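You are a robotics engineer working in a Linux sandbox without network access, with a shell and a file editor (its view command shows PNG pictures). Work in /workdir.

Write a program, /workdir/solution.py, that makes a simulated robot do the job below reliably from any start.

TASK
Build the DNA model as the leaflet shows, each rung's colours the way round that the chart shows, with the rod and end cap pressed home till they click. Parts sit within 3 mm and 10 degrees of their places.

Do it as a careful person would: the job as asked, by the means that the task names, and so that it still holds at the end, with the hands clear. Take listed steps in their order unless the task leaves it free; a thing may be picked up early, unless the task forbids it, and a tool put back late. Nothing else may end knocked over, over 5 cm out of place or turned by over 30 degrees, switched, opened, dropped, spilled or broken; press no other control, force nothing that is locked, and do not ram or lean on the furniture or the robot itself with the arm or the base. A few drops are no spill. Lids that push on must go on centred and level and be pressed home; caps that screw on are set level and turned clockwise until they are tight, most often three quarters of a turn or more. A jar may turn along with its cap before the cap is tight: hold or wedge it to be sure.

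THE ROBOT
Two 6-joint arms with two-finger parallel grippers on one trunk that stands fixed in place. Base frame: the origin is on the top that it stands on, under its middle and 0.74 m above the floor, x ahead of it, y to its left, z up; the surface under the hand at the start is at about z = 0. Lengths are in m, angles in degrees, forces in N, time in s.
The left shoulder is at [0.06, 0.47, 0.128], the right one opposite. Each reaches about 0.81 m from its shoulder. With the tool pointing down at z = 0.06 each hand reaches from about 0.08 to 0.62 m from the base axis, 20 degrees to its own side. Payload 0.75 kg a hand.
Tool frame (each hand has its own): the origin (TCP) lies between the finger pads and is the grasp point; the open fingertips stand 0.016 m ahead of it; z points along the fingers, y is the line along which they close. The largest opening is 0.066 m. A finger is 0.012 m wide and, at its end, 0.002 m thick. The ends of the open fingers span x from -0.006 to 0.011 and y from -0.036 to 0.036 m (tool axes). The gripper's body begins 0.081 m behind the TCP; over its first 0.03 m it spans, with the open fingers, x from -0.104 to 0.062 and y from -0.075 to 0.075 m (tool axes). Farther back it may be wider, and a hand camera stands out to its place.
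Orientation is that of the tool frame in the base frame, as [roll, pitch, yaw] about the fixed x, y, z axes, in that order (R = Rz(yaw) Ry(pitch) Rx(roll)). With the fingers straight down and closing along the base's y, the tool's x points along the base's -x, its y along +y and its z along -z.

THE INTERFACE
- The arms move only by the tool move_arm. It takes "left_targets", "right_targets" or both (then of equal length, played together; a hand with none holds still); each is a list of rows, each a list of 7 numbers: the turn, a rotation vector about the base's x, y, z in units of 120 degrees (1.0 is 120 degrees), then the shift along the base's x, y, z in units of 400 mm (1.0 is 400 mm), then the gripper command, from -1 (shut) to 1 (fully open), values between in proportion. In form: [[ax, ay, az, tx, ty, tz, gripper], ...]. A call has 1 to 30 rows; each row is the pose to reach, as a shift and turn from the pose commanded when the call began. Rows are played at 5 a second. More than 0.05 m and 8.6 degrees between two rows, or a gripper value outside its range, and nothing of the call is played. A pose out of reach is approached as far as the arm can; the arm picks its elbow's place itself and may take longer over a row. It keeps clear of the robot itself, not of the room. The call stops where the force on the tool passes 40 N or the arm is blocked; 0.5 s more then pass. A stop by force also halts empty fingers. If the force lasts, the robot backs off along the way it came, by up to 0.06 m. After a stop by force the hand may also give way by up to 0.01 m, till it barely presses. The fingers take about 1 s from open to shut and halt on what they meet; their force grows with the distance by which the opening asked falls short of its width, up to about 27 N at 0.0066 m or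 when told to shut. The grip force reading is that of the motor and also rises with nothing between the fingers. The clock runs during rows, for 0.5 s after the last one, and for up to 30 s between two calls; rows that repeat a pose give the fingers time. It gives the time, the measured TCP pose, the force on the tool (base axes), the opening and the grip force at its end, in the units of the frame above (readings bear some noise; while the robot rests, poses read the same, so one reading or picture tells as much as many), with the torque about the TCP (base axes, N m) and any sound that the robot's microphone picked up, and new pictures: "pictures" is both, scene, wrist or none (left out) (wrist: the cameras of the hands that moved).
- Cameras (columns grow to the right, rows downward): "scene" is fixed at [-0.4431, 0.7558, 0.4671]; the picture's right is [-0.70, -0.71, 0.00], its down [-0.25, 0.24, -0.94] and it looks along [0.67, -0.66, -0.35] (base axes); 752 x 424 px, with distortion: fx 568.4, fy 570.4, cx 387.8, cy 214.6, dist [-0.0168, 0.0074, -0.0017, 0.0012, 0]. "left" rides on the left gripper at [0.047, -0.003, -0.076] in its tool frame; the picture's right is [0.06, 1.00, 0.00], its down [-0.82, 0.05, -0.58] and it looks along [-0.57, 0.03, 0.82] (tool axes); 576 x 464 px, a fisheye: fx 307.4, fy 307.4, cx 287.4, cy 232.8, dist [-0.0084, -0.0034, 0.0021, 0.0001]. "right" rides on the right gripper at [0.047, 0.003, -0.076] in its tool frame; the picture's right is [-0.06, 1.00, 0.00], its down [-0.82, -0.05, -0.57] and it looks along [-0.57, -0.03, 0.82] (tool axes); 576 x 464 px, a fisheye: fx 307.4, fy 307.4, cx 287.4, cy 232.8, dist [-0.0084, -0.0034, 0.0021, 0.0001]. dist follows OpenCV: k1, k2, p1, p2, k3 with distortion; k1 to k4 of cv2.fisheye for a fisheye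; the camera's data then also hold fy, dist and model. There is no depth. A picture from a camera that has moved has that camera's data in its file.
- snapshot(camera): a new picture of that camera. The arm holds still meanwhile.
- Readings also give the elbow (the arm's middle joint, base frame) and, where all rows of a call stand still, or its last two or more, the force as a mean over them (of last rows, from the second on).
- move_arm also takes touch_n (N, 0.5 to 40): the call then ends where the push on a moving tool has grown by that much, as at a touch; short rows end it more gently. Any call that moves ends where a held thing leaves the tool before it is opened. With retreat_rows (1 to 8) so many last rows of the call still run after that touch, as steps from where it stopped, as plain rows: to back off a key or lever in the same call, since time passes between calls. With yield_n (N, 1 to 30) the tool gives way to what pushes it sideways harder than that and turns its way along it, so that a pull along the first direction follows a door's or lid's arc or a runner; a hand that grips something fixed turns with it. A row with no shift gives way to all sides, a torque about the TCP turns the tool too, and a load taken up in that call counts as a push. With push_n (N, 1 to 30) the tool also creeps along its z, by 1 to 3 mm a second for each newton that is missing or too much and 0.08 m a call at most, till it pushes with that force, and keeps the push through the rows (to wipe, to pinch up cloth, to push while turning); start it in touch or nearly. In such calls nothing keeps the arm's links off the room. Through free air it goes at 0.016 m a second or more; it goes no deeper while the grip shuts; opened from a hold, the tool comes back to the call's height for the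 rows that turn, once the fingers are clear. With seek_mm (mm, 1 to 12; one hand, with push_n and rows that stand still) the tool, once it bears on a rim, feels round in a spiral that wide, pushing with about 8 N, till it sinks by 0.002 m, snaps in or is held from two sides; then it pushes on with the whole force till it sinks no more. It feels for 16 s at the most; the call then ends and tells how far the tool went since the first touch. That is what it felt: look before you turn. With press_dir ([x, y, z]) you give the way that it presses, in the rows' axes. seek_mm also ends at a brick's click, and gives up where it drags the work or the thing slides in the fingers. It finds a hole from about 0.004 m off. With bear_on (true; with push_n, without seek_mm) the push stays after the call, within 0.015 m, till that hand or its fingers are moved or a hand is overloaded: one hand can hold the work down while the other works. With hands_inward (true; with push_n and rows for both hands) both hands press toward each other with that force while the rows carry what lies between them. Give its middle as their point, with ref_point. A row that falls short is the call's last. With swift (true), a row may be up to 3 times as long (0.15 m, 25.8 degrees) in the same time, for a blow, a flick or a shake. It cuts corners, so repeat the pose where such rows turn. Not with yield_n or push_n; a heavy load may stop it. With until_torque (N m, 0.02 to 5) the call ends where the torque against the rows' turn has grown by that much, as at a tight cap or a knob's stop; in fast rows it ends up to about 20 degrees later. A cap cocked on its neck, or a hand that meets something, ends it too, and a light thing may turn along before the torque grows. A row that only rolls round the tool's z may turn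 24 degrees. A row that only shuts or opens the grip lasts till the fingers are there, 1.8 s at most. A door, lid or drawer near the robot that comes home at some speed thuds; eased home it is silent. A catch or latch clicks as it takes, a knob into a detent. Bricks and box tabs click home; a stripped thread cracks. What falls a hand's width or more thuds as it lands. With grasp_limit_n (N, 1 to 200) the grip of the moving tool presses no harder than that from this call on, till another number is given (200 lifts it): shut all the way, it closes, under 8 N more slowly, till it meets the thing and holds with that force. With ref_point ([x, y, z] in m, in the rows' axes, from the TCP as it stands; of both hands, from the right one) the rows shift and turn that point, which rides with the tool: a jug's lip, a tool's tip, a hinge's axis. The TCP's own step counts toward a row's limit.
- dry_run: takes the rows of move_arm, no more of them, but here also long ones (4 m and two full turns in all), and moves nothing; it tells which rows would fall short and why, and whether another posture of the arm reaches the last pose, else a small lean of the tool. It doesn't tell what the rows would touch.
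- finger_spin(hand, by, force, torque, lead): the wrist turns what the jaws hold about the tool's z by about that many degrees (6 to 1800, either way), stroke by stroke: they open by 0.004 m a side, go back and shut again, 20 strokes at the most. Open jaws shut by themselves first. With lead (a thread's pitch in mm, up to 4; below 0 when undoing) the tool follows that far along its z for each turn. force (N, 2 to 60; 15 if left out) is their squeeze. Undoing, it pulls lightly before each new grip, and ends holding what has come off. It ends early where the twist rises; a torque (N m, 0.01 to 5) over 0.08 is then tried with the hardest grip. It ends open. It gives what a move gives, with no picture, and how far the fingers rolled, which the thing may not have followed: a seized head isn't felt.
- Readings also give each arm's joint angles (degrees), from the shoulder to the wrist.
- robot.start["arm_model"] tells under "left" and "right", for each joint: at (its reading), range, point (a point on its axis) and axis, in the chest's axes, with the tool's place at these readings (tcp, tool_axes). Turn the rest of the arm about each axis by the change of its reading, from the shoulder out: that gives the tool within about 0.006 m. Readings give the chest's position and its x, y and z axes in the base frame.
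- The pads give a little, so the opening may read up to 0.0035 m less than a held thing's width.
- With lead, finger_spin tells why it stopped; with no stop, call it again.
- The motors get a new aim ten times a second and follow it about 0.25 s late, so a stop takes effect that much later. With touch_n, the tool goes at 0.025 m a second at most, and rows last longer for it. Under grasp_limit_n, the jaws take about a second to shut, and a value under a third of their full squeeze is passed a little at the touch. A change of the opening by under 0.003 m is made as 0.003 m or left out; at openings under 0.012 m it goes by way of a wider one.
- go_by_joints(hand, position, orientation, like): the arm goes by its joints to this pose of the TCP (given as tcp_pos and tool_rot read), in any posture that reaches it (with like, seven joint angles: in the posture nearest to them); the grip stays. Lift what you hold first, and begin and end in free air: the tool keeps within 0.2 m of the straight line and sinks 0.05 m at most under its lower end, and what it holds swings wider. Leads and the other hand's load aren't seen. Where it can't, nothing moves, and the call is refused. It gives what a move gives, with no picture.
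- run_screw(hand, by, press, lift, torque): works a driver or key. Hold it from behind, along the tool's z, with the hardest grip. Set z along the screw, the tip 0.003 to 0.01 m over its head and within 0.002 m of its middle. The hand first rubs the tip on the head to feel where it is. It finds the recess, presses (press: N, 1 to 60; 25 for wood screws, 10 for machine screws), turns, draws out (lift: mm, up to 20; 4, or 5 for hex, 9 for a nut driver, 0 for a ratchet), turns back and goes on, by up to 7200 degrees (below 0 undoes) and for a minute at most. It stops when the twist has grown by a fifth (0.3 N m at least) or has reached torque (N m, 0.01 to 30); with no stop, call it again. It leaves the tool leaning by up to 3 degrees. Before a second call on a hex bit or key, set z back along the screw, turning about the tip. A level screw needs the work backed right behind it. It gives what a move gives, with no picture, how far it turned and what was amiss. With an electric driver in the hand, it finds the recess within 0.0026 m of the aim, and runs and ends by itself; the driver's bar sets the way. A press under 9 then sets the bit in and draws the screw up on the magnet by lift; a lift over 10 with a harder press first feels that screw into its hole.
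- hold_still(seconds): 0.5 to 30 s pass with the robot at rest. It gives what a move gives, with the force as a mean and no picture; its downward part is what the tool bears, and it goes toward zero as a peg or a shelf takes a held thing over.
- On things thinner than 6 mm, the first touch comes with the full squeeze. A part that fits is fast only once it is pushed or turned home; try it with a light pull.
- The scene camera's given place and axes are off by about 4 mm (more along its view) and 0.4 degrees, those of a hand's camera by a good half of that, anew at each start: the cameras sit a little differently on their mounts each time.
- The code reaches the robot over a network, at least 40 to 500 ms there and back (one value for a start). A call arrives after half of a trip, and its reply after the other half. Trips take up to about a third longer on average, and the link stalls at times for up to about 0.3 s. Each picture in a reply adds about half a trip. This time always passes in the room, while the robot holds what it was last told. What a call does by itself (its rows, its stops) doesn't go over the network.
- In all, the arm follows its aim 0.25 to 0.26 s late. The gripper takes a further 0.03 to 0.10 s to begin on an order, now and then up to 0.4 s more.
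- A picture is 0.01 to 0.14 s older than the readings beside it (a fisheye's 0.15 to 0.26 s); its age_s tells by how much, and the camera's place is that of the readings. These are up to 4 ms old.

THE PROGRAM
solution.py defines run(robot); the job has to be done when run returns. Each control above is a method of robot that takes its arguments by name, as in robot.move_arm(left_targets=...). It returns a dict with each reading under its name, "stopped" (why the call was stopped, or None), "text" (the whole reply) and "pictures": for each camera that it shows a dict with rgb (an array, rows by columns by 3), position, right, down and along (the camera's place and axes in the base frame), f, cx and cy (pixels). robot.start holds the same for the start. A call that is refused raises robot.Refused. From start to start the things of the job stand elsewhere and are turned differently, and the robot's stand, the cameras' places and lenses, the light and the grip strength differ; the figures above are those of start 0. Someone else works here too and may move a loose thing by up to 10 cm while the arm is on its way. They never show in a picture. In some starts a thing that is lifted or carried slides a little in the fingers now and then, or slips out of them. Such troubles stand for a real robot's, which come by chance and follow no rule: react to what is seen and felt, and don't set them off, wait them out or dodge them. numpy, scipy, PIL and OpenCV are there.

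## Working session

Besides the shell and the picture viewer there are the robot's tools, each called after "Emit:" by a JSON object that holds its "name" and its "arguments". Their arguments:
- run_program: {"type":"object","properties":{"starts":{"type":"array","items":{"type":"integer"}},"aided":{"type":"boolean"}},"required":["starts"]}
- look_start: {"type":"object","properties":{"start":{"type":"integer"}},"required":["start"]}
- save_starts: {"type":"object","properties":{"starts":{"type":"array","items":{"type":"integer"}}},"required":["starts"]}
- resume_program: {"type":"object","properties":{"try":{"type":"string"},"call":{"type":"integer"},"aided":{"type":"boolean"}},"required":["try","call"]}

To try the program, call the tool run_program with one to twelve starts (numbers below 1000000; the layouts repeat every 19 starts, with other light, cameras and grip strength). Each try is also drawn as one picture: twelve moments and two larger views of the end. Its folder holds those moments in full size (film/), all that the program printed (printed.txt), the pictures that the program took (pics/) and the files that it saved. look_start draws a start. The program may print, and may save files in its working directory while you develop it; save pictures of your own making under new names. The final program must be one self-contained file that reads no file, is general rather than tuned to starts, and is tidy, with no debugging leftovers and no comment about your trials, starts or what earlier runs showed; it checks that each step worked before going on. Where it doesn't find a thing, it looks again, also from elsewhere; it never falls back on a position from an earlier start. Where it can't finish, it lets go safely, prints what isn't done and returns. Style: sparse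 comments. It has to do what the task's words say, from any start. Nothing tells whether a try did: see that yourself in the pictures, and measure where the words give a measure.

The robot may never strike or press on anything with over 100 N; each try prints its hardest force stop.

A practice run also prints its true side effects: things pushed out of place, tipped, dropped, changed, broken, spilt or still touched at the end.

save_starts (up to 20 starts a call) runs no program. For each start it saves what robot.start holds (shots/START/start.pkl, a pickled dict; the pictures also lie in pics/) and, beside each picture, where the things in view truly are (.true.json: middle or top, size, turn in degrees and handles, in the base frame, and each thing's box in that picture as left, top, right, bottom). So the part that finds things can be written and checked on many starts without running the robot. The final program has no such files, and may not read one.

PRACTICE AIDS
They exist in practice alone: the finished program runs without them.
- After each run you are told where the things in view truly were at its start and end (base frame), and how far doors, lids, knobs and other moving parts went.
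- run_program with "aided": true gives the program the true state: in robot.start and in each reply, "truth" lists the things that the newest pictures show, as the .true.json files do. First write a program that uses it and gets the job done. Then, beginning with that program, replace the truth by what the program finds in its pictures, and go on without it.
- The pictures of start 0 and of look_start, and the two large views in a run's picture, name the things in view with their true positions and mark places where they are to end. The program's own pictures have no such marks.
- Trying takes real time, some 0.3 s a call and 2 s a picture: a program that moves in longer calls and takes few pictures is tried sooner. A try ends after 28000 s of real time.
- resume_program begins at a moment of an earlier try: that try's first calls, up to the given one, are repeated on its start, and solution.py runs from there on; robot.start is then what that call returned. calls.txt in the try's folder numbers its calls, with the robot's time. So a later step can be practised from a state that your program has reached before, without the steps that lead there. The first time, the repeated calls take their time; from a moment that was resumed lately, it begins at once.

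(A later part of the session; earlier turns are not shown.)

```bash
cd /workdir; cat src/e_room.py src/f_arm.py
```

```text
# ---------------------------------------------------------------- the map of the table

CELL, CORNER, CELLS = 4 * MM, np.array([-.3, -.8]), (300, 400)
GRID = np.dstack([*(np.indices(CELLS) * CELL + CORNER[:, None, None]), np.zeros(CELLS)])


def cell(P):
    index = np.clip(np.rint((P[..., :2] - CORNER) / CELL).astype(int), 0, np.array(CELLS) - 1)
    return index[..., 0], index[..., 1]


def disc(radius):
    return cv2.getStructuringElement(cv2.MORPH_ELLIPSE, (2 * round(radius / CELL) + 1,) * 2)


def mosaic(views, colour, z):
    """Seen from above: how often each cell shows a colour at height z, and whether it was in sight."""
    total, weight = np.zeros(CELLS), np.zeros(CELLS)
    for view in views:
        P = GRID + (0, 0, z)
        uv = view.project(P)
        w = unit(view.eye - P)[..., 2] ** 8
        total += w * view.sample(view.masks[colour], uv)
        weight += w * view.sample(view.free, uv)
    return total / (weight + 1e-9), weight > .01


def relief(things):
    heights, tops = np.zeros(CELLS, np.float32), []
    for thing in things:
        for form, size, _ in thing.shape:
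            if form == 'box':
                P = size.reshape(2, 3)[np.array(list(np.ndindex(2, 2, 2))), range(3)]
            elif form == 'ball':
                P = size[:3] + size[3] * (CIRCLE - DOWN) @ thing.T[:3, :3]
            else:
                P = np.vstack([size[0] * CIRCLE + (0, 0, z) for z in size[1:]])
            tops.append(move(thing.T, P))
    for P in sorted(tops, key=lambda P: P[:, 2].max()):
        cv2.fillConvexPoly(heights, cv2.convexHull(np.array(cell(P), np.int32).T[:, ::-1].copy()), float(P[:, 2].max()))
    return heights


def robot_relief():
    """The arms' bases, and the mast that leans back from the origin."""
    x, y = GRID[..., 0], GRID[..., 1]
    bases, mast = np.hypot(x - .06, np.abs(y) - .47), np.hypot(x, y)
    parts = ((bases < .11, .02), (bases < .068, .085), (bases < .046, .17), (mast < .053, .045), (mast < .046, .07),
             (mast < .035, .105), ((np.abs(y) < .022) & (x < .02), .1 + 3 * (.02 - x)))
    return np.max([where * height for where, height in parts], 0).astype(np.float32)


def keep_turn(group, before):
    """Takes back a small turn on the spot of a model with rungs, as that comes from their play and not from the foot."""
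    far, turned = apart(before, group[0].T)
    if any(t.kind in PAIRS for t in group[1:]) and far < 8 * MM and turned < 12 * DEG:
        put(group, pose(before[:3, :3], group[0].p))


class Room:
    """What is known of the table and the things on it."""

    def __init__(self):
        self.things, self.model, self.stored, self.wall = [], [], [], -1
        self.table, self.fixed = np.ones(CELLS, bool), np.zeros(CELLS, np.float32)

    def of(self, *kinds):
        return [t for t in self.things if t.kind in kinds and t not in self.model]

    def about(self):
        """The loose parts that lie about."""
        return [t for t in self.of(*LOOSE) if t.middle[2] < 35 * MM]

    def find_ground(self, views):
        """Finds the bare table, and from it the boards that lean behind it and the wall."""
        x, y = GRID[..., 0], GRID[..., 1]
        share, seen = mosaic(views, 'bare', 0)
        bare = cv2.morphologyEx((share > .5).astype(np.uint8), cv2.MORPH_OPEN, disc(8 * MM))
        bare[(x < .38) & (cv2.dilate(relief(self.things), disc(12 * MM)) > 0)] = 1
        bare = cv2.morphologyEx(bare, cv2.MORPH_CLOSE, disc(40 * MM))
        labels = ndimage.label(bare)[0]
        self.table = ndimage.binary_fill_holes(labels == np.bincount(labels[labels > 0]).argmax())
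        edge = ndimage.minimum_filter1d(np.where(~self.table & (x > .38), x, 1).min(0), 7)
        self.fixed = np.clip(1.4 * (x - edge + CELL), 0, .27).astype(np.float32)
        self.wall = np.percentile(np.where(self.table, y, 0).min(1)[(x[:, 0] > .28) & (x[:, 0] < .45)], 80)
        self.fixed[y < self.wall - CELL] = 1
        print('wall', self.wall) #dbg
        self.fixed = np.maximum(self.fixed, robot_relief())

    def heights(self, margin, skip=()):
        return cv2.dilate(np.maximum(self.fixed, relief(t for t in self.things if t not in skip)), disc(margin))

    def locate(self, kind, views):
        """Finds the foot or the holder by its colour, and carries along what stands in it."""
        colour, z, half, group = dict(foot=('foot', 8 * MM, (75 * MM, 55 * MM), self.model),
                                      holder=('wood', 18 * MM, (73 * MM, 28 * MM), self.stored))[kind]
        (own, _), (bare, _) = mosaic(views, colour, z), mosaic(views, 'bare', z)
        own, bare = (own * self.table).astype(np.float32), bare.astype(np.float32)
        offsets, best = np.mgrid[-28:29, -28:29].transpose(1, 2, 0) * CELL, (0, None)
        for a in np.arange(0, 180, 3) * DEG:
            beyond = (np.abs(offsets @ rz(a)[:2, :2]) - half).max(-1)
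            inside, around = np.float32(beyond < 0), np.float32((beyond >= 0) & (beyond < 12 * MM))
            score = (cv2.filter2D(own, -1, inside - around) + cv2.filter2D(bare, -1, .3 * around - inside)) / inside.sum()
            if score.max() > best[0]:
                best = score.max(), pose(rz(a), GRID[np.unravel_index(score.argmax(), CELLS)])
        print('locate', kind, round(float(best[0]), 2)) #dbg
        if best[0] < .3:
            return
        if not group:
            group += [Thing(kind, best[1])] + [Thing(k, best[1] @ T) for k, T in IN_HOLDER.items() if kind == 'holder']
            self.things += group
        near = sorted(views, key=lambda v: norm(v.eye - best[1][:3, 3]) + 1 - v.shows(move(best[1], SPAN)).mean())[:3]
        trials = [(.4, group[0].T)]
        for a in (0, np.pi):
            put(group, best[1] @ turn(a))
            trials.append((fit(near, group, self.things, UNSURE, (8, 5, 3, 2))[0], group[0].T))
        print('  ways', [t[0] for t in trials]) #dbg
        put(group, on_table(max(trials, key=lambda trial: trial[0])[1]))
        keep_turn(group, trials[0][1])

    def refit(self, view, group, spread, least=.4, **how):
        """Fits things that are known roughly; leaves them as they were if the picture does not bear them out."""
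        before = group[0].T
        share, count = fit([view], group, self.things, spread, **how)
        show(view, group[0], share, count, before) #dbg
        keep_turn(group, before)
        if share < least or count < 8:
            put(group, before)
        return share >= least and count >= 8

    def confirm(self, view, part):
        """Finds a part from close by. A loose one that is not there is forgotten."""
        if part in self.stored:
            return self.refit(view, self.stored, UNSURE, .3)
        seen = not view.lacks(part) if tilt(part.T) > 50 * DEG else self.refit(view, [part], UNSURE, .2) and view.bears_out(part)
        if tilt(part.T) > 1: show(view, part, 0, 0, part.T) #dbg
        print('   MARKS', part.kind, [view.share(*m) for m in part.marks()]) #dbg
        if not seen:
            self.things.remove(part)
        return part in self.things

    def update(self, view):
        """Forgets loose parts that have gone, and notes those that are new or have moved."""
        gone = [t for t in self.about() if norm(t.p - view.eye) < .45 and view.lacks(t)]
        self.things = [t for t in self.things if t not in gone]
        missing = [kind for kind in LOOSE if sum(t.kind == kind and not t.fallen for t in self.things) < LOOSE[kind]]
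        for thing, _, _ in view.spot(missing):
            same = [t for t in self.about() if t.kind == thing.kind and norm(t.middle - thing.middle) < 22 * MM]
            others = [t for t in self.things if t not in same and t.kind != 'foot']
            screens = others if thing.kind in ROUND else self.model[1:] + self.stored
            if not self.table[cell(thing.p)] or norm(thing.p - view.eye) > .48 or view.hides(screens, move(thing.T, SPAN / 3)):
                continue
            if any(t.askew and not t.fallen or alike(thing, t, 5 * MM, 5 * DEG) for t in same):
                continue
            thing.fallen = same[0].fallen if same else thing.kind in missing
            if thing.fallen:
                real = not any(map(thing.overlaps, others))
            else:
                share, count = fit([view], [thing], others + self.model[:1], UNSURE, (6, 3, 2))
                real = share > .6 and count > 20
            if real: print('   new' if not same else '   moved', thing.kind, thing.p.round(3), thing.fallen) #dbg
            if real and same:
                same[0].move_to(thing.T)
            elif real:
                self.things.append(thing)


# ---------------------------------------------------------------- the arms

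OPEN = 66 * MM
STIFFNESS = np.array([110, 240, 240, 50, 50, 20])


def slack(side, q):
    """How far friction lets each joint trail its command."""
    return np.array([.27, .2 + .085 * abs(gravity(side, q)[1]), .33, .13, .1, .2]) * DEG


def borne(side, q):
    """The commanded pose that holds the joints at q against their own weight."""
    return fk(side, q - np.array([0, .17, .17, .45, .45, 0]) * DEG * gravity(side, q))


def span(a, b):
    """Roughly how far the hand goes between two postures."""
    return norm((a - b) * (.5, .5, .4, .15, .2, .1))


def steps(side, a, b, length, angle):
    """Joint angles from a to b, no step longer than given."""
    poses = [fk(side, q) for q in np.linspace(a, b, 7)]
    far, turned = np.max([apart(A, B) for A, B in zip(poses, poses[1:])], 0) * 6
    count = max(far / length, turned / angle, np.abs(b - a).max() / angle / 1.3)
    return list(np.linspace(a, b, int(count) + 2)[1:])


class Arm:
    """Moves one arm in true coordinates, leading each joint by what its friction holds back."""

    def __init__(self, robot, side):
        self.robot, self.side = robot, side
        mount = inv(self.tool_reading(robot.start)) @ picture_pose(robot.start['pictures'][side])
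        self.geometry = Geometry(side, mount)
        self.lead, self.width, self.clicked = np.zeros(6), OPEN, False
        self.held = self.hold = self.pinch = None
        self.shunned, self.wall = [], -1
        self.note(robot.start)

    def tool_reading(self, reply):
        R = Rotation.from_euler('xyz', reply[self.side + '_tool_rot'], degrees=True).as_matrix()
        return pose(R, reply[self.side + '_tcp_pos'])

    def note(self, reply):
        self.reading, self.opening = ik(self.side, self.tool_reading(reply)), reply[self.side + '_grip_width']
        self.clicked |= any(sound in str(reply.get('heard')) for sound in ('snap', 'click'))
        self.force = reply[self.side + '_wrist_force'] #dbg
        if self.held:
            self.held.T = self.T @ self.hold

    @property
    def q(self):
        return self.geometry.true(self.reading)

    @property
    def T(self):
        return fk(self.side, self.q)

    def clearance(self, q):
        """How much nearer the hand may come to the arm's base, or the upper arm to the wall."""
        crank = shoulder(self.side) + rz(q[0]) @ ry(q[1]) @ (UPPER_ARM * (0, 0, 1))
        return min(from_base(q), crank[1] - self.wall - 50 * MM)

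    def leeway(self, q):
        """The room that is left in the joints, as an angle."""
        reading = q - self.geometry.x[:6]
        return min(np.minimum(reading - Q_LOW, Q_HIGH - reading).min(), 8 * self.clearance(q))

    def command(self, aims, rest=1):
        """Plays joint aims. The lead that is left is kept whole, as the hand may bear on something."""
        last, path = self.reading + self.lead, []
        for aim in aims:
            path += steps(self.side, path[-1] if path else last, aim, 48 * MM, 8.3 * DEG)
        path += path[-1:] * rest
        while path:
            rows, base = [], borne(self.side, last)
            for last in path[:30]:
                C = borne(self.side, last)
                rows.append([*untwist(C @ inv(base))[3:] / (120 * DEG), *(C - base)[:3, 3] / .4, self.width / OPEN * 2 - 1])
            path = path[30:]
            try:
                reply = self.robot.move_arm(**{self.side + '_targets': np.array(rows).tolist()})
            except self.robot.Refused as error:
                raise Trouble(error) from error
            self.note(reply)
            self.lead = last - self.reading
            short = any('out of reach' in key for key in reply) and span(last, self.reading) > 12 * MM
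            if reply['stopped'] or short:
                print(reply['text']) #dbg
                self.lead = np.zeros(6)
                raise Trouble(reply['stopped'] or 'a pose is out of reach')

    def play(self, qs, rest=1, free=True):
        lead, last, aims, before = self.lead, self.reading, [], self.reading
        for q in map(self.geometry.read, qs):
            going, most = np.abs(q - last) > .08 * DEG, slack(self.side, q)
            lead, last = np.where(going, np.sign(q - last) * most, np.clip(lead, -most, most)), np.where(going, q, last)
            aims.append(q + lead)
        self.command(aims, rest)
        if free:
            moved = (self.reading - before) * np.sign(lead) > .25 * DEG
            self.lead = np.clip(np.where(moved, .6 * lead + .4 * self.lead, self.lead), -most, most)

    def swing(self, q, pace=40 * MM):
        self.play(steps(self.side, self.q, q, pace, 3.3 * pace))

    def glide(self, T, pace=15 * MM, free=True):
        """Moves the tool along a straight line. Gives what is left of the way."""
        start = self.T
        far, turned = apart(start, T)
        count = int(max(far / pace, turned / (3.3 * pace))) + 1
        self.play([ik(self.side, between(start, T, (k + 1) / count)) for k in range(count)], free=free)
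        print('   glide', self.side, round(far / MM), ((T - self.T)[:3, 3] / MM).round(1), round(apart(T, self.T)[1] / DEG, 2), np.round(self.force, 1), (self.lead / DEG).round(2)) #dbg
        return (T - self.T)[:3, 3]

    def creep(self, T, way, stages=(11, 7, 3.5, 0)):
        """Comes to a pose in short steps along one way, so that the joints keep turning the same way round.
        Tells whether the way was free."""
        rests = (self.glide(shift(*-way * left * MM) @ T) @ way for left in stages)
        return all(rest < 6.5 * MM or k == 0 for k, rest in enumerate(rests))

    def press(self, point, limit, give):
        """Pushes straight down with a point of the tool, ever harder, till a click or till it has sunk too far."""
        start, trim = self.T, np.zeros(6)
        for force in np.arange(3, limit + 1, 3):
            sunk = move(start, point)[2] - move(self.T, point)[2]
            if sunk > give:
                break
            q = ik(self.side, shift(z=-sunk) @ start)
            places, axes, T = chain(self.side, q)
            torque = -force * np.cross(axes, move(T, point) - places)[:, 2]
            trim += .7 * (q - self.q)
            friction = np.clip(2 * torque, -1, 1) * slack(self.side, q)
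            self.command([self.geometry.read(q) + trim + friction + torque / STIFFNESS])
            print('   press', force, ((move(self.T, point) - move(start, point)) / MM).round(1), (untwist(self.T @ inv(start))[3:] / DEG).round(1), np.round(self.force, 1), 'lead', (self.lead / DEG).round(2), 'tq', torque.round(1), self.clicked) #dbg
            if self.clicked:
                break
        self.command([self.reading])

    def grip(self, width):
        self.width = width
        self.command([self.reading + self.lead], rest=2)

    def take(self, thing):
        self.held, self.hold = thing, inv(self.T) @ thing.T

    def let_go(self):
        """Stops pushing first, so that the hand stays where it is as the fingers open."""
        self.held = None
        self.command([self.reading])
        self.grip(self.pinch.gape)

    def look(self):
        view = View(self.robot.snapshot(camera=self.side)['pictures'][self.side], self.geometry, self.opening)
        self.lead, self.reading = self.lead + self.reading - view.q, view.q
        if self.held:
            self.held.T = self.T @ self.hold
        return view
```

```bash
cd /workdir; cat src/g_plan.py; cat dev/probe_drop.py
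```

```text
# ---------------------------------------------------------------- grips and ways

def surface(*corners):
    axes = [np.linspace(a, b, (b - a) // 13 + 2) for a, b in zip(corners[:3], corners[3:])]
    P = np.stack(np.meshgrid(*axes), -1).reshape(-1, 3)
    return P[((P == P.min(0)) | (P == P.max(0))).any(1)] * MM


PALM = np.vstack([surface(40, -12, -90, 62, 12, -69), surface(-35, -75, -111, 35, 75, -81),
                  surface(-108, -25, -140, -30, 25, -81), surface(-35, -35, -240, 35, 35, -111)])
BLADE = np.array([(2.6 + a * np.interp(z, (-56, -34, 16), (31, 23, 5.3)), b * np.interp(z, (-34, 16), (20, 2)), z)
                  for z in np.linspace(16, -81, 11) for a in (-1, 0, 1) for b in (0, 1)]) * MM
PINCH = np.array([2.6, 0, 9]) * MM
BACK = shift(z=-60 * MM)

# How many turns of a part are alike.
SYMMETRY = dict(red=1, yellow=1, spacer=2, cap=24, plate=2, rod=24)


class Grip:
    """The tool's pose on a part, the width between the fingers, and how much speaks against it."""

    def __init__(self, heading, pitch, point, width, cost, play=22, roll=0):
        self.T = shift(*np.array(point) * MM) @ pose(rx(roll * DEG)) @ hand(heading * DEG, pitch * DEG, (0, 0, 0)) @ shift(*-PINCH)
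        self.width, self.gape, self.cost = width * MM, (width + play) * MM, cost * DEG
        self.name = (heading, pitch, point) #dbg

    def fits(self, opening):
        return abs(opening + MM - self.width) < min(3.5 * MM, .55 * self.width)


def hub_grips(pitches, headings):
    return [Grip(h, pitch, (0, 0, 12.5), 28, cost) for pitch in pitches for h, cost in headings]


# At a pitch of 48 degrees the camera just clears the rod, and the palm just clears the table.
# Turned the negative way from the bar, a finger opens close over a bead.
ALONG_BAR = [(end + a, cost) for end in (0, 180)
             for a, cost in ((4, 0), (11, 1), (-4, 2), (-11, 3), (17, 5), (-17, 6), (24, 14), (-24, 14))]
ALL_ROUND = [(a, 0) for a in range(0, 180, 12)]
FITTING = dict(red=hub_grips([48], ALONG_BAR), yellow=hub_grips([48], ALONG_BAR), spacer=hub_grips([48], ALL_ROUND),
               cap=[Grip(0, pitch, (0, 0, 15), 24, (90 - pitch) / 5) for pitch in (90, 75, 65, 55, 47)],
               rod=[Grip(0, pitch, (0, 0, z), 10, (44 - pitch) / 2) for pitch, z in ((44, 42), (38, 65), (30, 90))],
               plate=[Grip(0, pitch, (x, 0, 24), 3, abs(90 - pitch) / 10 + abs(x) / 8)
                      for pitch in (125, 117, 112, 107, 99, 90, 75, 60, 48) for x in (0, -12, 12, -22, 22)])
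# A rung that lies close along an arm's base can only be taken by a bead.
RUNG_GRIPS = hub_grips([90, 75, 60, 48], ALONG_BAR) + [
    Grip(a - s * 90, pitch, (s * 47.5, s * 16.5, 17), 14, 25) for s in (1, -1) for a in (-20, 0, 20) for pitch in (52, 68)]
CARRYING = dict(FITTING, red=RUNG_GRIPS, yellow=RUNG_GRIPS, spacer=hub_grips([90, 70, 50], ALL_ROUND[::2]))
# A fallen part is taken aslant, so that the hand can swing over to the other side.
ASLANT = [(0, 51, 13), (180, 141, 13), (0, 0, 9), (180, 180, 9), (180, 231, 8), (0, 321, 8)]
BY_THE_END = [Grip(90 - s * 90, pitch, (s * 27, 0, 5), 17.6, 0, 38) for s in (1, -1) for pitch in (224, 228)]
BY_THE_EDGE = [Grip(heading, 90 + s * lean, (-s * 27, s * 5, 7.2), 12.3, 0, 14, -s * 90)
               for s in (1, -1) for heading, lean in ((0, 0), (0, -20), (180, 0), (180, 20))]
TURNING = {kind: [Grip(heading, pitch, (0, 0, z), width, 0) for heading, pitch, z in ASLANT]
           for kind, width in (('cap', 24), ('spacer', 28))} | dict.fromkeys(PAIRS, BY_THE_END + BY_THE_EDGE)


def raised(T, height):
    return shift(z=height) @ T


def body(side, q, width, cargo=np.zeros((0, 3))):
    """Points of a hand, its forearm and what it carries."""
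    places, _, T = chain(side, q)
    finger = BLADE + (0, width / 2, 0)
    forearm = np.linspace(places[2], places[3], 16)[:, None] + 30 * MM * CIRCLE[::4] - (0, 0, 30 * MM)
    return np.vstack([move(T, np.vstack([PALM, finger, finger * (1, -1, 1), cargo])), *forearm])


def points_of(kind):
    return outline(SHAPES[kind], np.ones(3))[0]


class Space:
    """The room that is free above the table, with a tight and a wide margin."""

    def __init__(self, room, skip=()):
        self.tight, self.wide = room.heights(4 * MM, skip), room.heights(16 * MM, skip)

    @staticmethod
    def gap(heights, P):
        return (P[:, 2] - heights[cell(P)]).min()

    def ease(self, arm, T, width, rise):
        """Room left in the joints to work at a pose, to back off from it and to lift; below 0 where it can't be."""
        poses = [T @ BACK, T] + [raised(T, z) for z in np.linspace(0, rise, int(rise / .09) + 2)[1:]]
        qs, room = [], 15 * DEG
        for P in poses:
            qs.append(ik(arm.side, P))
            room = min(room, arm.leeway(qs[-1]))
            if room < 0 or T[1, 3] * SIDES[arm.side] < -.22:
                return -1
        if np.abs(np.diff(qs, axis=0)).max() > 50 * DEG:
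            return -1
        P = body(arm.side, qs[1], width)
        if min(self.gap(self.tight, P - T[:3, 2] * back) for back in (0, .012, .025, .04, .06)) < 2.5 * MM:
            return -1
        return room if self.gap(self.wide, P) > 0 else room / 2

    def options(self, arms, kind, T, grips, rise=50 * MM):
        """For each arm and grip: its ease, the part's pose and the joint angles, in each of the part's like turns."""
        found, turns = {}, 24 if kind in ROUND and tilt(T) > 50 * DEG else SYMMETRY[kind]
        for a in np.arange(turns) * 2 * np.pi / turns:
            for arm in arms:
                for grip in grips:
                    tool = T @ turn(a) @ grip.T
                    ease = self.ease(arm, tool, grip.gape, rise)
                    if ease > 0:
                        q = ik(arm.side, tool)
                        ease -= 12 * DEG * sum(np.exp(-(span(q, other) / .06) ** 2) for other in arm.shunned)
                        found.setdefault((arm, grip), []).append((ease, T @ turn(a), q))
        return found

    def route(self, arm, goal):
        """A clear way: up from the start, through the joints and down to the goal. Gives its stations."""
        cargo = move(arm.hold, points_of(arm.held.kind)) if arm.held else np.zeros((0, 3))
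        here, there, dice = arm.q, ik(arm.side, goal), np.random.default_rng(0)

        def free(q):
            P = body(arm.side, q, max(arm.width, arm.opening), cargo)
            return self.gap(heights, P) > margin and arm.clearance(q) > margin - 7 * MM

        def above(T):
            qs = [ik(arm.side, T)]
            for z in np.arange(.02, .33, .02):
                q = ik(arm.side, raised(T, z))
                if arm.leeway(q) < -2 * DEG or np.abs(q - qs[-1]).max() > 25 * DEG:
                    break
                qs.append(q)
            return [q for q in qs if free(q)]

        def clear(a, b):
            return all(map(free, np.linspace(a, b, int(span(a, b) / .01) + 3)[1:-1]))

        for heights, margin in ((self.wide, 15 * MM), (self.wide, 5 * MM), (self.tight, 5 * MM)):
            starts, ends = above(arm.T), above(goal)
            ways = [[a, b] for a in starts for b in ends]
            for k in dice.integers(len(ways), size=400) if ways else ():
                via = np.mean(ways[k], 0) + dice.normal((0, -20, 0, 0, 0, 0), 20) * DEG
                if arm.leeway(via) > 0 and free(via):
                    ways.append([ways[k][0], via, ways[k][1]])
            for way in sorted(ways, key=lambda way: sum(map(span, [here] + way, way + [there])) + .1 * len(way)):
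                if all(map(clear, way, way[1:])):
                    return way
            print('   no way with margin', margin, len(starts), len(ends)) #dbg
        raise Trouble('no clear way')

    def usable(self, arm, poses):
        """Those poses that can be taken, in their order, but the cramped ones last."""
        def room(T):
            q = ik(arm.side, T)
            return min(arm.leeway(q) / (5 * DEG), self.gap(self.tight, body(arm.side, q, arm.opening)) / .01, 1)

        return sorted((T for T in poses if room(T) > -.4), key=lambda T: -room(T))


def in_hand(arm):
    """The one option that an arm has on the part that it holds."""
    return {(arm, arm.pinch): [(15 * DEG, arm.held.T, arm.q)]}


def join(picks, ends):
    """The best pair of a way to take a part and a way to set it down: merit, arm, grip and the part's two poses."""
    pairs = [(min(a, b) + .1 * (a + b) - grip.cost - 3 * DEG * norm(qa - qb), arm, grip, A, B)
             for (arm, grip), firsts in picks.items() for a, A, qa in firsts for b, B, qb in ends.get((arm, grip), ())]
    return max(pairs, key=lambda pair: pair[0], default=None)


def lay_bys(room, space, part, rest, holds, headings):
    """Poses of a part on clear spots of the table, the nearest first, with the arm and grip that they face."""
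    clear = cv2.erode(np.uint8(room.table & (space.wide == 0)), disc(16 * MM))[::8, ::8]
    spots, points = GRID[::8, ::8][clear > 0], points_of(part.kind)
    for spot in spots[np.argsort(norm(spots - part.p) + .5 * np.abs(spots[:, 1]))]:
        for arm, grip in holds:
            radial = np.arctan2(*(spot - shoulder(arm.side))[1::-1]) - np.arctan2(*(rest @ grip.T)[1::-1, 2])
            for heading in headings:
                S = pose(rz(radial + heading * DEG), spot) @ rest
                under = cell(move(S, points))
                if not space.wide[under].any() and room.table[under].all():
                    yield arm, grip, S


def relay(room, space, part, picks, ends):
    """The best way to lay a part down so that it can be taken again as one of the ends needs."""
    wanted = sorted(ends, key=lambda key: key[1].cost - max(end[0] for end in ends[key]))
    wanted = [key for arm in {key[0] for key in ends} for key in [k for k in wanted if k[0] is arm][:2]]
    best = None
    for arm, grip, S in lay_bys(room, space, part, UPRIGHT, wanted, (0, 25, -25, 50, -50)) if picks else ():
        again = join(space.options([arm], part.kind, S, [grip]), ends)
        if not again or best and again[0] <= best[0]:
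            continue
        downs = {}
        for carrier, hold in picks:
            downs.update(space.options([carrier], part.kind, S, [hold]))
        first = join(picks, downs)
        if first and (not best or min(first[0], again[0]) > best[0]):
            best = (min(first[0], again[0]), *first[1:])
            if best[0] > 7 * DEG:
                break
    return best


def set_down(room, space, part, picks):
    """A way to lay a part down as nearly upright as it can be, and else so that it can be stood up next."""
    kind = part.kind
    for rest in [LYING] if kind == 'rod' else [UPRIGHT] + (LEANING if kind in PAIRS else [LYING]):
        holds = [key for key in picks if (rest @ key[1].T)[2, 2] < (.2 if kind in PAIRS else -.55)]
        holds.sort(key=lambda key: -max(pick[0] for pick in picks[key]))
        ways = (join(picks, space.options([arm], kind, S, [grip]))
                for arm, grip, S in islice(lay_bys(room, space, part, rest, holds[:3], range(0, 360, 45)), 500)
                if rest is not LYING or kind not in LOOSE or space.options([arm], kind, S, TURNING[kind][:2]))
        best = max(islice(filter(None, ways), 30), key=lambda way: way[0], default=None)
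        if best:
            return best


def plan(room, arms, kind, place, rise):
    """The next move towards a place: part, arm, grip, the part's poses before and after, and if it is the last."""
    skip = [t for t in room.model if t.kind == 'rod'] + [arm.held for arm in arms]
    ends = Space(room, skip).options(arms, kind, place, FITTING[kind], rise)
    if not ends:
        raise Trouble('its place is out of reach')
    holder = next((arm for arm in arms if arm.held), None)
    parts = [holder.held] if holder else [part for part in room.of(kind) if not part.fallen]
    parts.sort(key=lambda part: norm(part.p - place[:3, 3]))
    spaces, moves = {part: Space(room, [part]) for part in parts}, []

    def picks(part, grips):
        return in_hand(holder) if holder else spaces[part].options(arms, kind, part.T, grips)

    upright = [part for part in parts if holder or tilt(part.T) < 50 * DEG]
    for part in upright:
        way = join(picks(part, {grip: 0 for _, grip in ends}), ends)
        moves += [(way[0] + 5 * DEG, part, *way[1:], True)] if way else []
    for part in upright if kind in LOOSE else ():
        if any(move[0] > 5 * DEG for move in moves):
            break
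        way = relay(room, spaces[part], part, picks(part, CARRYING[kind]), ends)
        moves += [(way[0], part, *way[1:], False)] if way else []
    for part in parts if kind in LOOSE and not moves else ():
        way = set_down(room, spaces[part], part, picks(part, TURNING[kind]))
        moves += [(way[0], part, *way[1:], False)] if way else []
    if not moves:
        raise Trouble('there is no way to take it' if parts else 'it is not in sight')
    print('  plan', kind, 'ends', round(max(e[0] for v in ends.values() for e in v) / DEG), 'merit', round(max(m[0] for m in moves) / DEG)) #dbg
    return max(moves, key=lambda move: move[0])[1:]

def _build(self):
    self.survey(); room = self.room; robot = _J['robot']
    dice = np.random.default_rng(int(abs(self.foot.p[0]) * 1e6))
    for kind in ('plate', 'rod', 'spacer', 'cap', 'red', 'yellow', 'red', 'yellow', 'red', 'yellow', 'red', 'yellow'):
        try:
            parts = [t for t in room.of(kind) if not hasattr(t, 'gone')]
            part = parts[dice.integers(len(parts))]
            picks = Space(room, [part]).options(self.arms, kind, part.T, FITTING[kind])
            if not picks: continue
            (arm, grip), found = max(picks.items(), key=lambda kv: max(e[0] for e in kv[1]) - kv[0][1].cost)
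            part.T = max(found, key=lambda e: e[0])[1]
            if not self.inspect(arm, part, grip): continue
            self.pick(arm, part, grip)
            h = dice.uniform(.06, .26)
            p = part.p * (.7, .7, 0) + (.08, 0, h)
            goal = pose(arm.T[:3, :3], p + arm.T[:3, 3] - part.p)
            goal = Space(room, [part]).usable(arm, [goal, raised(arm.T, h), raised(arm.T, .05)])[0]
            self.travel(arm, goal)
            arm.width = OPEN; arm.held = None; room.things.remove(part)
            arm.glide(shift(*dice.normal(0, .02, 2), .02) @ arm.T, 8 * MM)
            r = robot.hold_still(seconds=2)
            print('DROP', kind, round(h, 2), goal[:3, 3].round(2))
            arm.glide(raised(arm.T, .03))
        except Trouble as e:
            print('trouble', kind, e)
    for t in room.of(*LOOSE): t.gone = 1
    seen = {}
    for arm in self.arms:
        for T in Space(room).usable(arm, [station(arm, *place) for place in SURVEY[:6]]):
            self.travel(arm, T); v = arm.look()
            show(v, self.foot, 0, 0, self.foot.T)
            for t in robot.truth:
                if t['tilt'] > 4: seen[t['name'], tuple(t['centre'])] = t
    for t in seen.values():
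        c = np.array(t['centre']); print('FALLEN', t)
        arm = self.arms[int(c[1] < 0)]
        a = np.arctan2(*(c - shoulder(arm.side))[1::-1])
        for T in Space(room).usable(arm, [hand(a + d, p * DEG, c + (0, 0, .01), False) @ shift(z=-.07) for d, p in ((0, 80), (.5, 55), (-.5, 60))])[:2]:
            try:
                self.travel(arm, T); show(arm.look(), self.foot, 0, 0, self.foot.T)
            except Trouble as e: print(e)
Job.build = _build
```

```bash
cd /workdir; grep -n -B3 -A25 "TROUBLE" runs/040_start50/log.txt | grep -v glide | cut -c1-220 | head -120; echo ------; grep -n -B8 -A8 "TROUBLE" runs/040_start53/log.txt | grep -v glide | cut -c1-220 | head -40
```

```text
336-chest position: [0.0, -0.0001, 0.128]
337-chest axes: [[1.0, 0.0, 0.0], [0.0, 1.0, 0.0], [0.0, 0.0, 1.0]]
338-stopped in row 4 (left hand): the held thing left the tool; the commanded pose is now the measured one
339:  TROUBLE red stopped in row 4 (left hand): the held thing left the tool; the commanded pose is now the measured one
340-TRUE foot [0.228, -0.04] 0 | nam:z11,a0,t0,d46 bla:z30,a145,t0,d0 red:z46,a1,t0,d1 red:z62,a217,t0,d0 yel:z78,a73,t0,d1 yel:z94,a289,t0,d1 yel:z110,a324,t0,d1 cen:z12,a345,t0,d0
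341-  LOST red [0.488 0.259 0.112] 0.0
342-locate foot 0.49
343-  ways [0.4, 0.75, 0.4760672703751617]
344-   new red [0.472 0.316 0.   ] True
345-   moved red [0.472 0.324 0.   ] True
346-   moved red [0.444 0.222 0.   ] False
347-  SEARCH [('cap', 0.38, 0.43), ('red', 0.12, -0.3), ('red', 0.22, 0.37), ('red', 0.44, 0.22), ('red', 0.47, 0.32), ('yellow', 0.36, -0.17), ('yellow', 0.39, -0.09), ('yellow', 0.43, -0.31)]
348-   moved red [0.477 0.323 0.   ] True
349-   326 fit red share 0.00 0 [0. 0. 0. 0. 0. 0.]
350-   moved red [0.472 0.307 0.   ] True
351-   328 fit red share 0.00 0 [0. 0. 0. 0. 0. 0.]
352-   330 fit red share 0.00 0 [0. 0. 0. 0. 0. 0.]
353-   moved red [0.476 0.321 0.   ] True
354-   333 fit red share 0.00 0 [0. 0. 0. 0. 0. 0.]
355-   settle red 2 91 [0.4704 0.3211 0.0172] 0.52 0 [89 75  0 48]
356-      joint [0.4696 0.3215 0.0165] 93
357-  plan red ends 15 merit 9
358-  move red right (4, 60, (0, 0, 12.5)) [ 0.124 -0.301  0.   ] [ 0.116 -0.224  0.   ] False
359-   336 fit red share 0.66 113 [-0.4 -0.5 -0.5 -0.   0.   0.2]
360-   MARKS red [np.float64(0.9375), np.float64(1.0)]
--
433-chest position: [0.0, -0.0001, 0.128]
434-chest axes: [[1.0, 0.0, 0.0], [0.0, 1.0, 0.0], [0.0, 0.0, 1.0]]
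435-stopped in row 5 (right hand): the held thing left the tool; the commanded pose is now the measured one
436:  TROUBLE yellow stopped in row 5 (right hand): the held thing left the tool; the commanded pose is now the measured one
437-TRUE foot [0.228, -0.04] 0 | nam:z11,a0,t0,d46 bla:z30,a145,t0,d0 red:z46,a1,t0,d1 red:z62,a217,t0,d0 yel:z78,a73,t0,d1 yel:z94,a289,t0,d1 yel:z110,a324,t0,d1 cen:z12,a345,t0,d0 red:z126,a180,t0,d1
438-  LOST yellow [ 0.356 -0.169  0.078] 0.0
439-locate foot 0.48
440-  ways [0.4, 0.7692307692307693, 0.5023501762632198]
441-   new yellow [ 0.356 -0.168  0.   ] True
442-  SEARCH [('cap', 0.38, 0.43), ('red', 0.22, 0.37), ('red', 0.44, 0.22), ('red', 0.48, 0.32), ('yellow', 0.36, -0.17), ('yellow', 0.39, -0.09), ('yellow', 0.43, -0.31)]
443-   moved red [0.477 0.323 0.   ] True
444-   413 fit red share 0.00 0 [0. 0. 0. 0. 0. 0.]
445-   moved red [0.471 0.308 0.   ] True
446-   415 fit red share 0.00 0 [0. 0. 0. 0. 0. 0.]
447-   417 fit red share 0.00 0 [0. 0. 0. 0. 0. 0.]
448-   moved red [0.475 0.321 0.   ] True
449-   420 fit red share 0.00 0 [0. 0. 0. 0. 0. 0.]
450-   settle red 2 91 [0.4703 0.3213 0.0167] 0.53 0 [85 73  0 50]
451-      joint [0.4696 0.3217 0.0161] 93
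452-   423 fit yellow share 0.00 0 [0. 0. 0. 0. 0. 0.]
454-   426 fit yellow share 0.00 0 [0. 0. 0. 0. 0. 0.]
456-   429 fit yellow share 0.00 0 [0. 0. 0. 0. 0. 0.]
458-   432 fit yellow share 0.00 0 [0. 0. 0. 0. 0. 0.]
459-   settle yellow 0 2 [ 0.356  -0.1712  0.0089] 0.73 0 [  0  67 124 158]
460-      joint [ 0.3568 -0.1706  0.0078] 1
461-  plan yellow ends 15 merit 7
--
698-   new red [0.472 0.273 0.   ] True
699-   639 fit red share 0.00 0 [0. 0. 0. 0. 0. 0.]
700:  TROUBLE red it is not in sight
701-TRUE foot [0.228, -0.04] 0 | nam:z11,a0,t0,d46 bla:z30,a145,t0,d0 red:z46,a1,t0,d1 red:z62,a217,t0,d0 yel:z78,a73,t0,d1 yel:z94,a289,t0,d1 yel:z109,a324,t0,d1 cen:z12,a345,t0,d0 red:z125,a180,t0,d1 yel:z141,a216,t0,d
702-locate foot 0.42
703-  ways [0.4, 0.7134328358208956, 0.4312144212523719]
704-  SEARCH [('cap', 0.38, 0.43), ('red', 0.47, 0.27)]
705-   664 fit red share 0.00 0 [0. 0. 0. 0. 0. 0.]
706-   moved red [0.477 0.272 0.   ] True
707-   666 fit red share 0.00 0 [0. 0. 0. 0. 0. 0.]
708-   668 fit red share 0.00 0 [0. 0. 0. 0. 0. 0.]
709-   670 fit red share 0.00 0 [0. 0. 0. 0. 0. 0.]
710-   settle red 0 1 [0.4744 0.2718 0.009 ] 0.71 0 [  0  59 238 131]
711-      joint [0.4746 0.2717 0.0096] 1
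712-  plan red ends 15 merit 8
713-  move red left (184, 90, (0, 0, 12.5)) [0.475 0.272 0.   ] [0.468 0.256 0.   ] False
714-   672 fit red share 0.52 89 [-0.2  0.7  0.2  0.  -0.  -0.2]
715-   MARKS red [np.float64(0.9375), np.float64(1.0)]
720-   opening 0.027 [ 0.3  0.7  0.8 -0.1  0.  -0.2]
------
563-   SINK yellow [ 1.2 -0.1  2.2]
565-   506 fit foot share 0.67 224 [ 0.9  0.1 -2.8  0.  -0.  -0.1]
566-   506 fit yellow share 0.87 135 [ 0.1 -0.6 -0.1  0.7 -0.2  1.9]
567-   THERE yellow 0.215 0.243
568-   CHECK yellow [ 0.1 -0.6 -0.1  0.7 -0.2  1.9] False
569-TRUE foot [0.173, 0.014] -111 | nam:z11,a359,t0,d46 red:z46,a0,t0,d1 red:z62,a216,t0,d0 yel:z78,a72,t0,d1 yel:z94,a287,t0,d1 yel:z109,a323,t0,d0 cen:z12,a31,t0,d0 red:z125,a178,t0,d0 yel:z141,a214,t0,d0 red:z157,a71,
570-STEP 14 red after call 506 t 979
571:  TROUBLE red it is not in sight
572-TRUE foot [0.173, 0.014] -111 | nam:z11,a359,t0,d46 red:z46,a0,t0,d1 red:z62,a216,t0,d0 yel:z78,a72,t0,d1 yel:z94,a287,t0,d1 yel:z109,a323,t0,d0 cen:z12,a31,t0,d0 red:z125,a178,t0,d0 yel:z141,a214,t0,d0 red:z157,a71,
574-locate foot 0.44
575-  ways [0.4, 0.3745416448402305, 0.5864229765013055]
576-   new red [-0.009  0.147  0.   ] True
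577-  SEARCH [('cap', 0.2, 0.32), ('red', -0.01, 0.15)]
579-   539 fit red share 0.00 0 [0. 0. 0. 0. 0. 0.]
```

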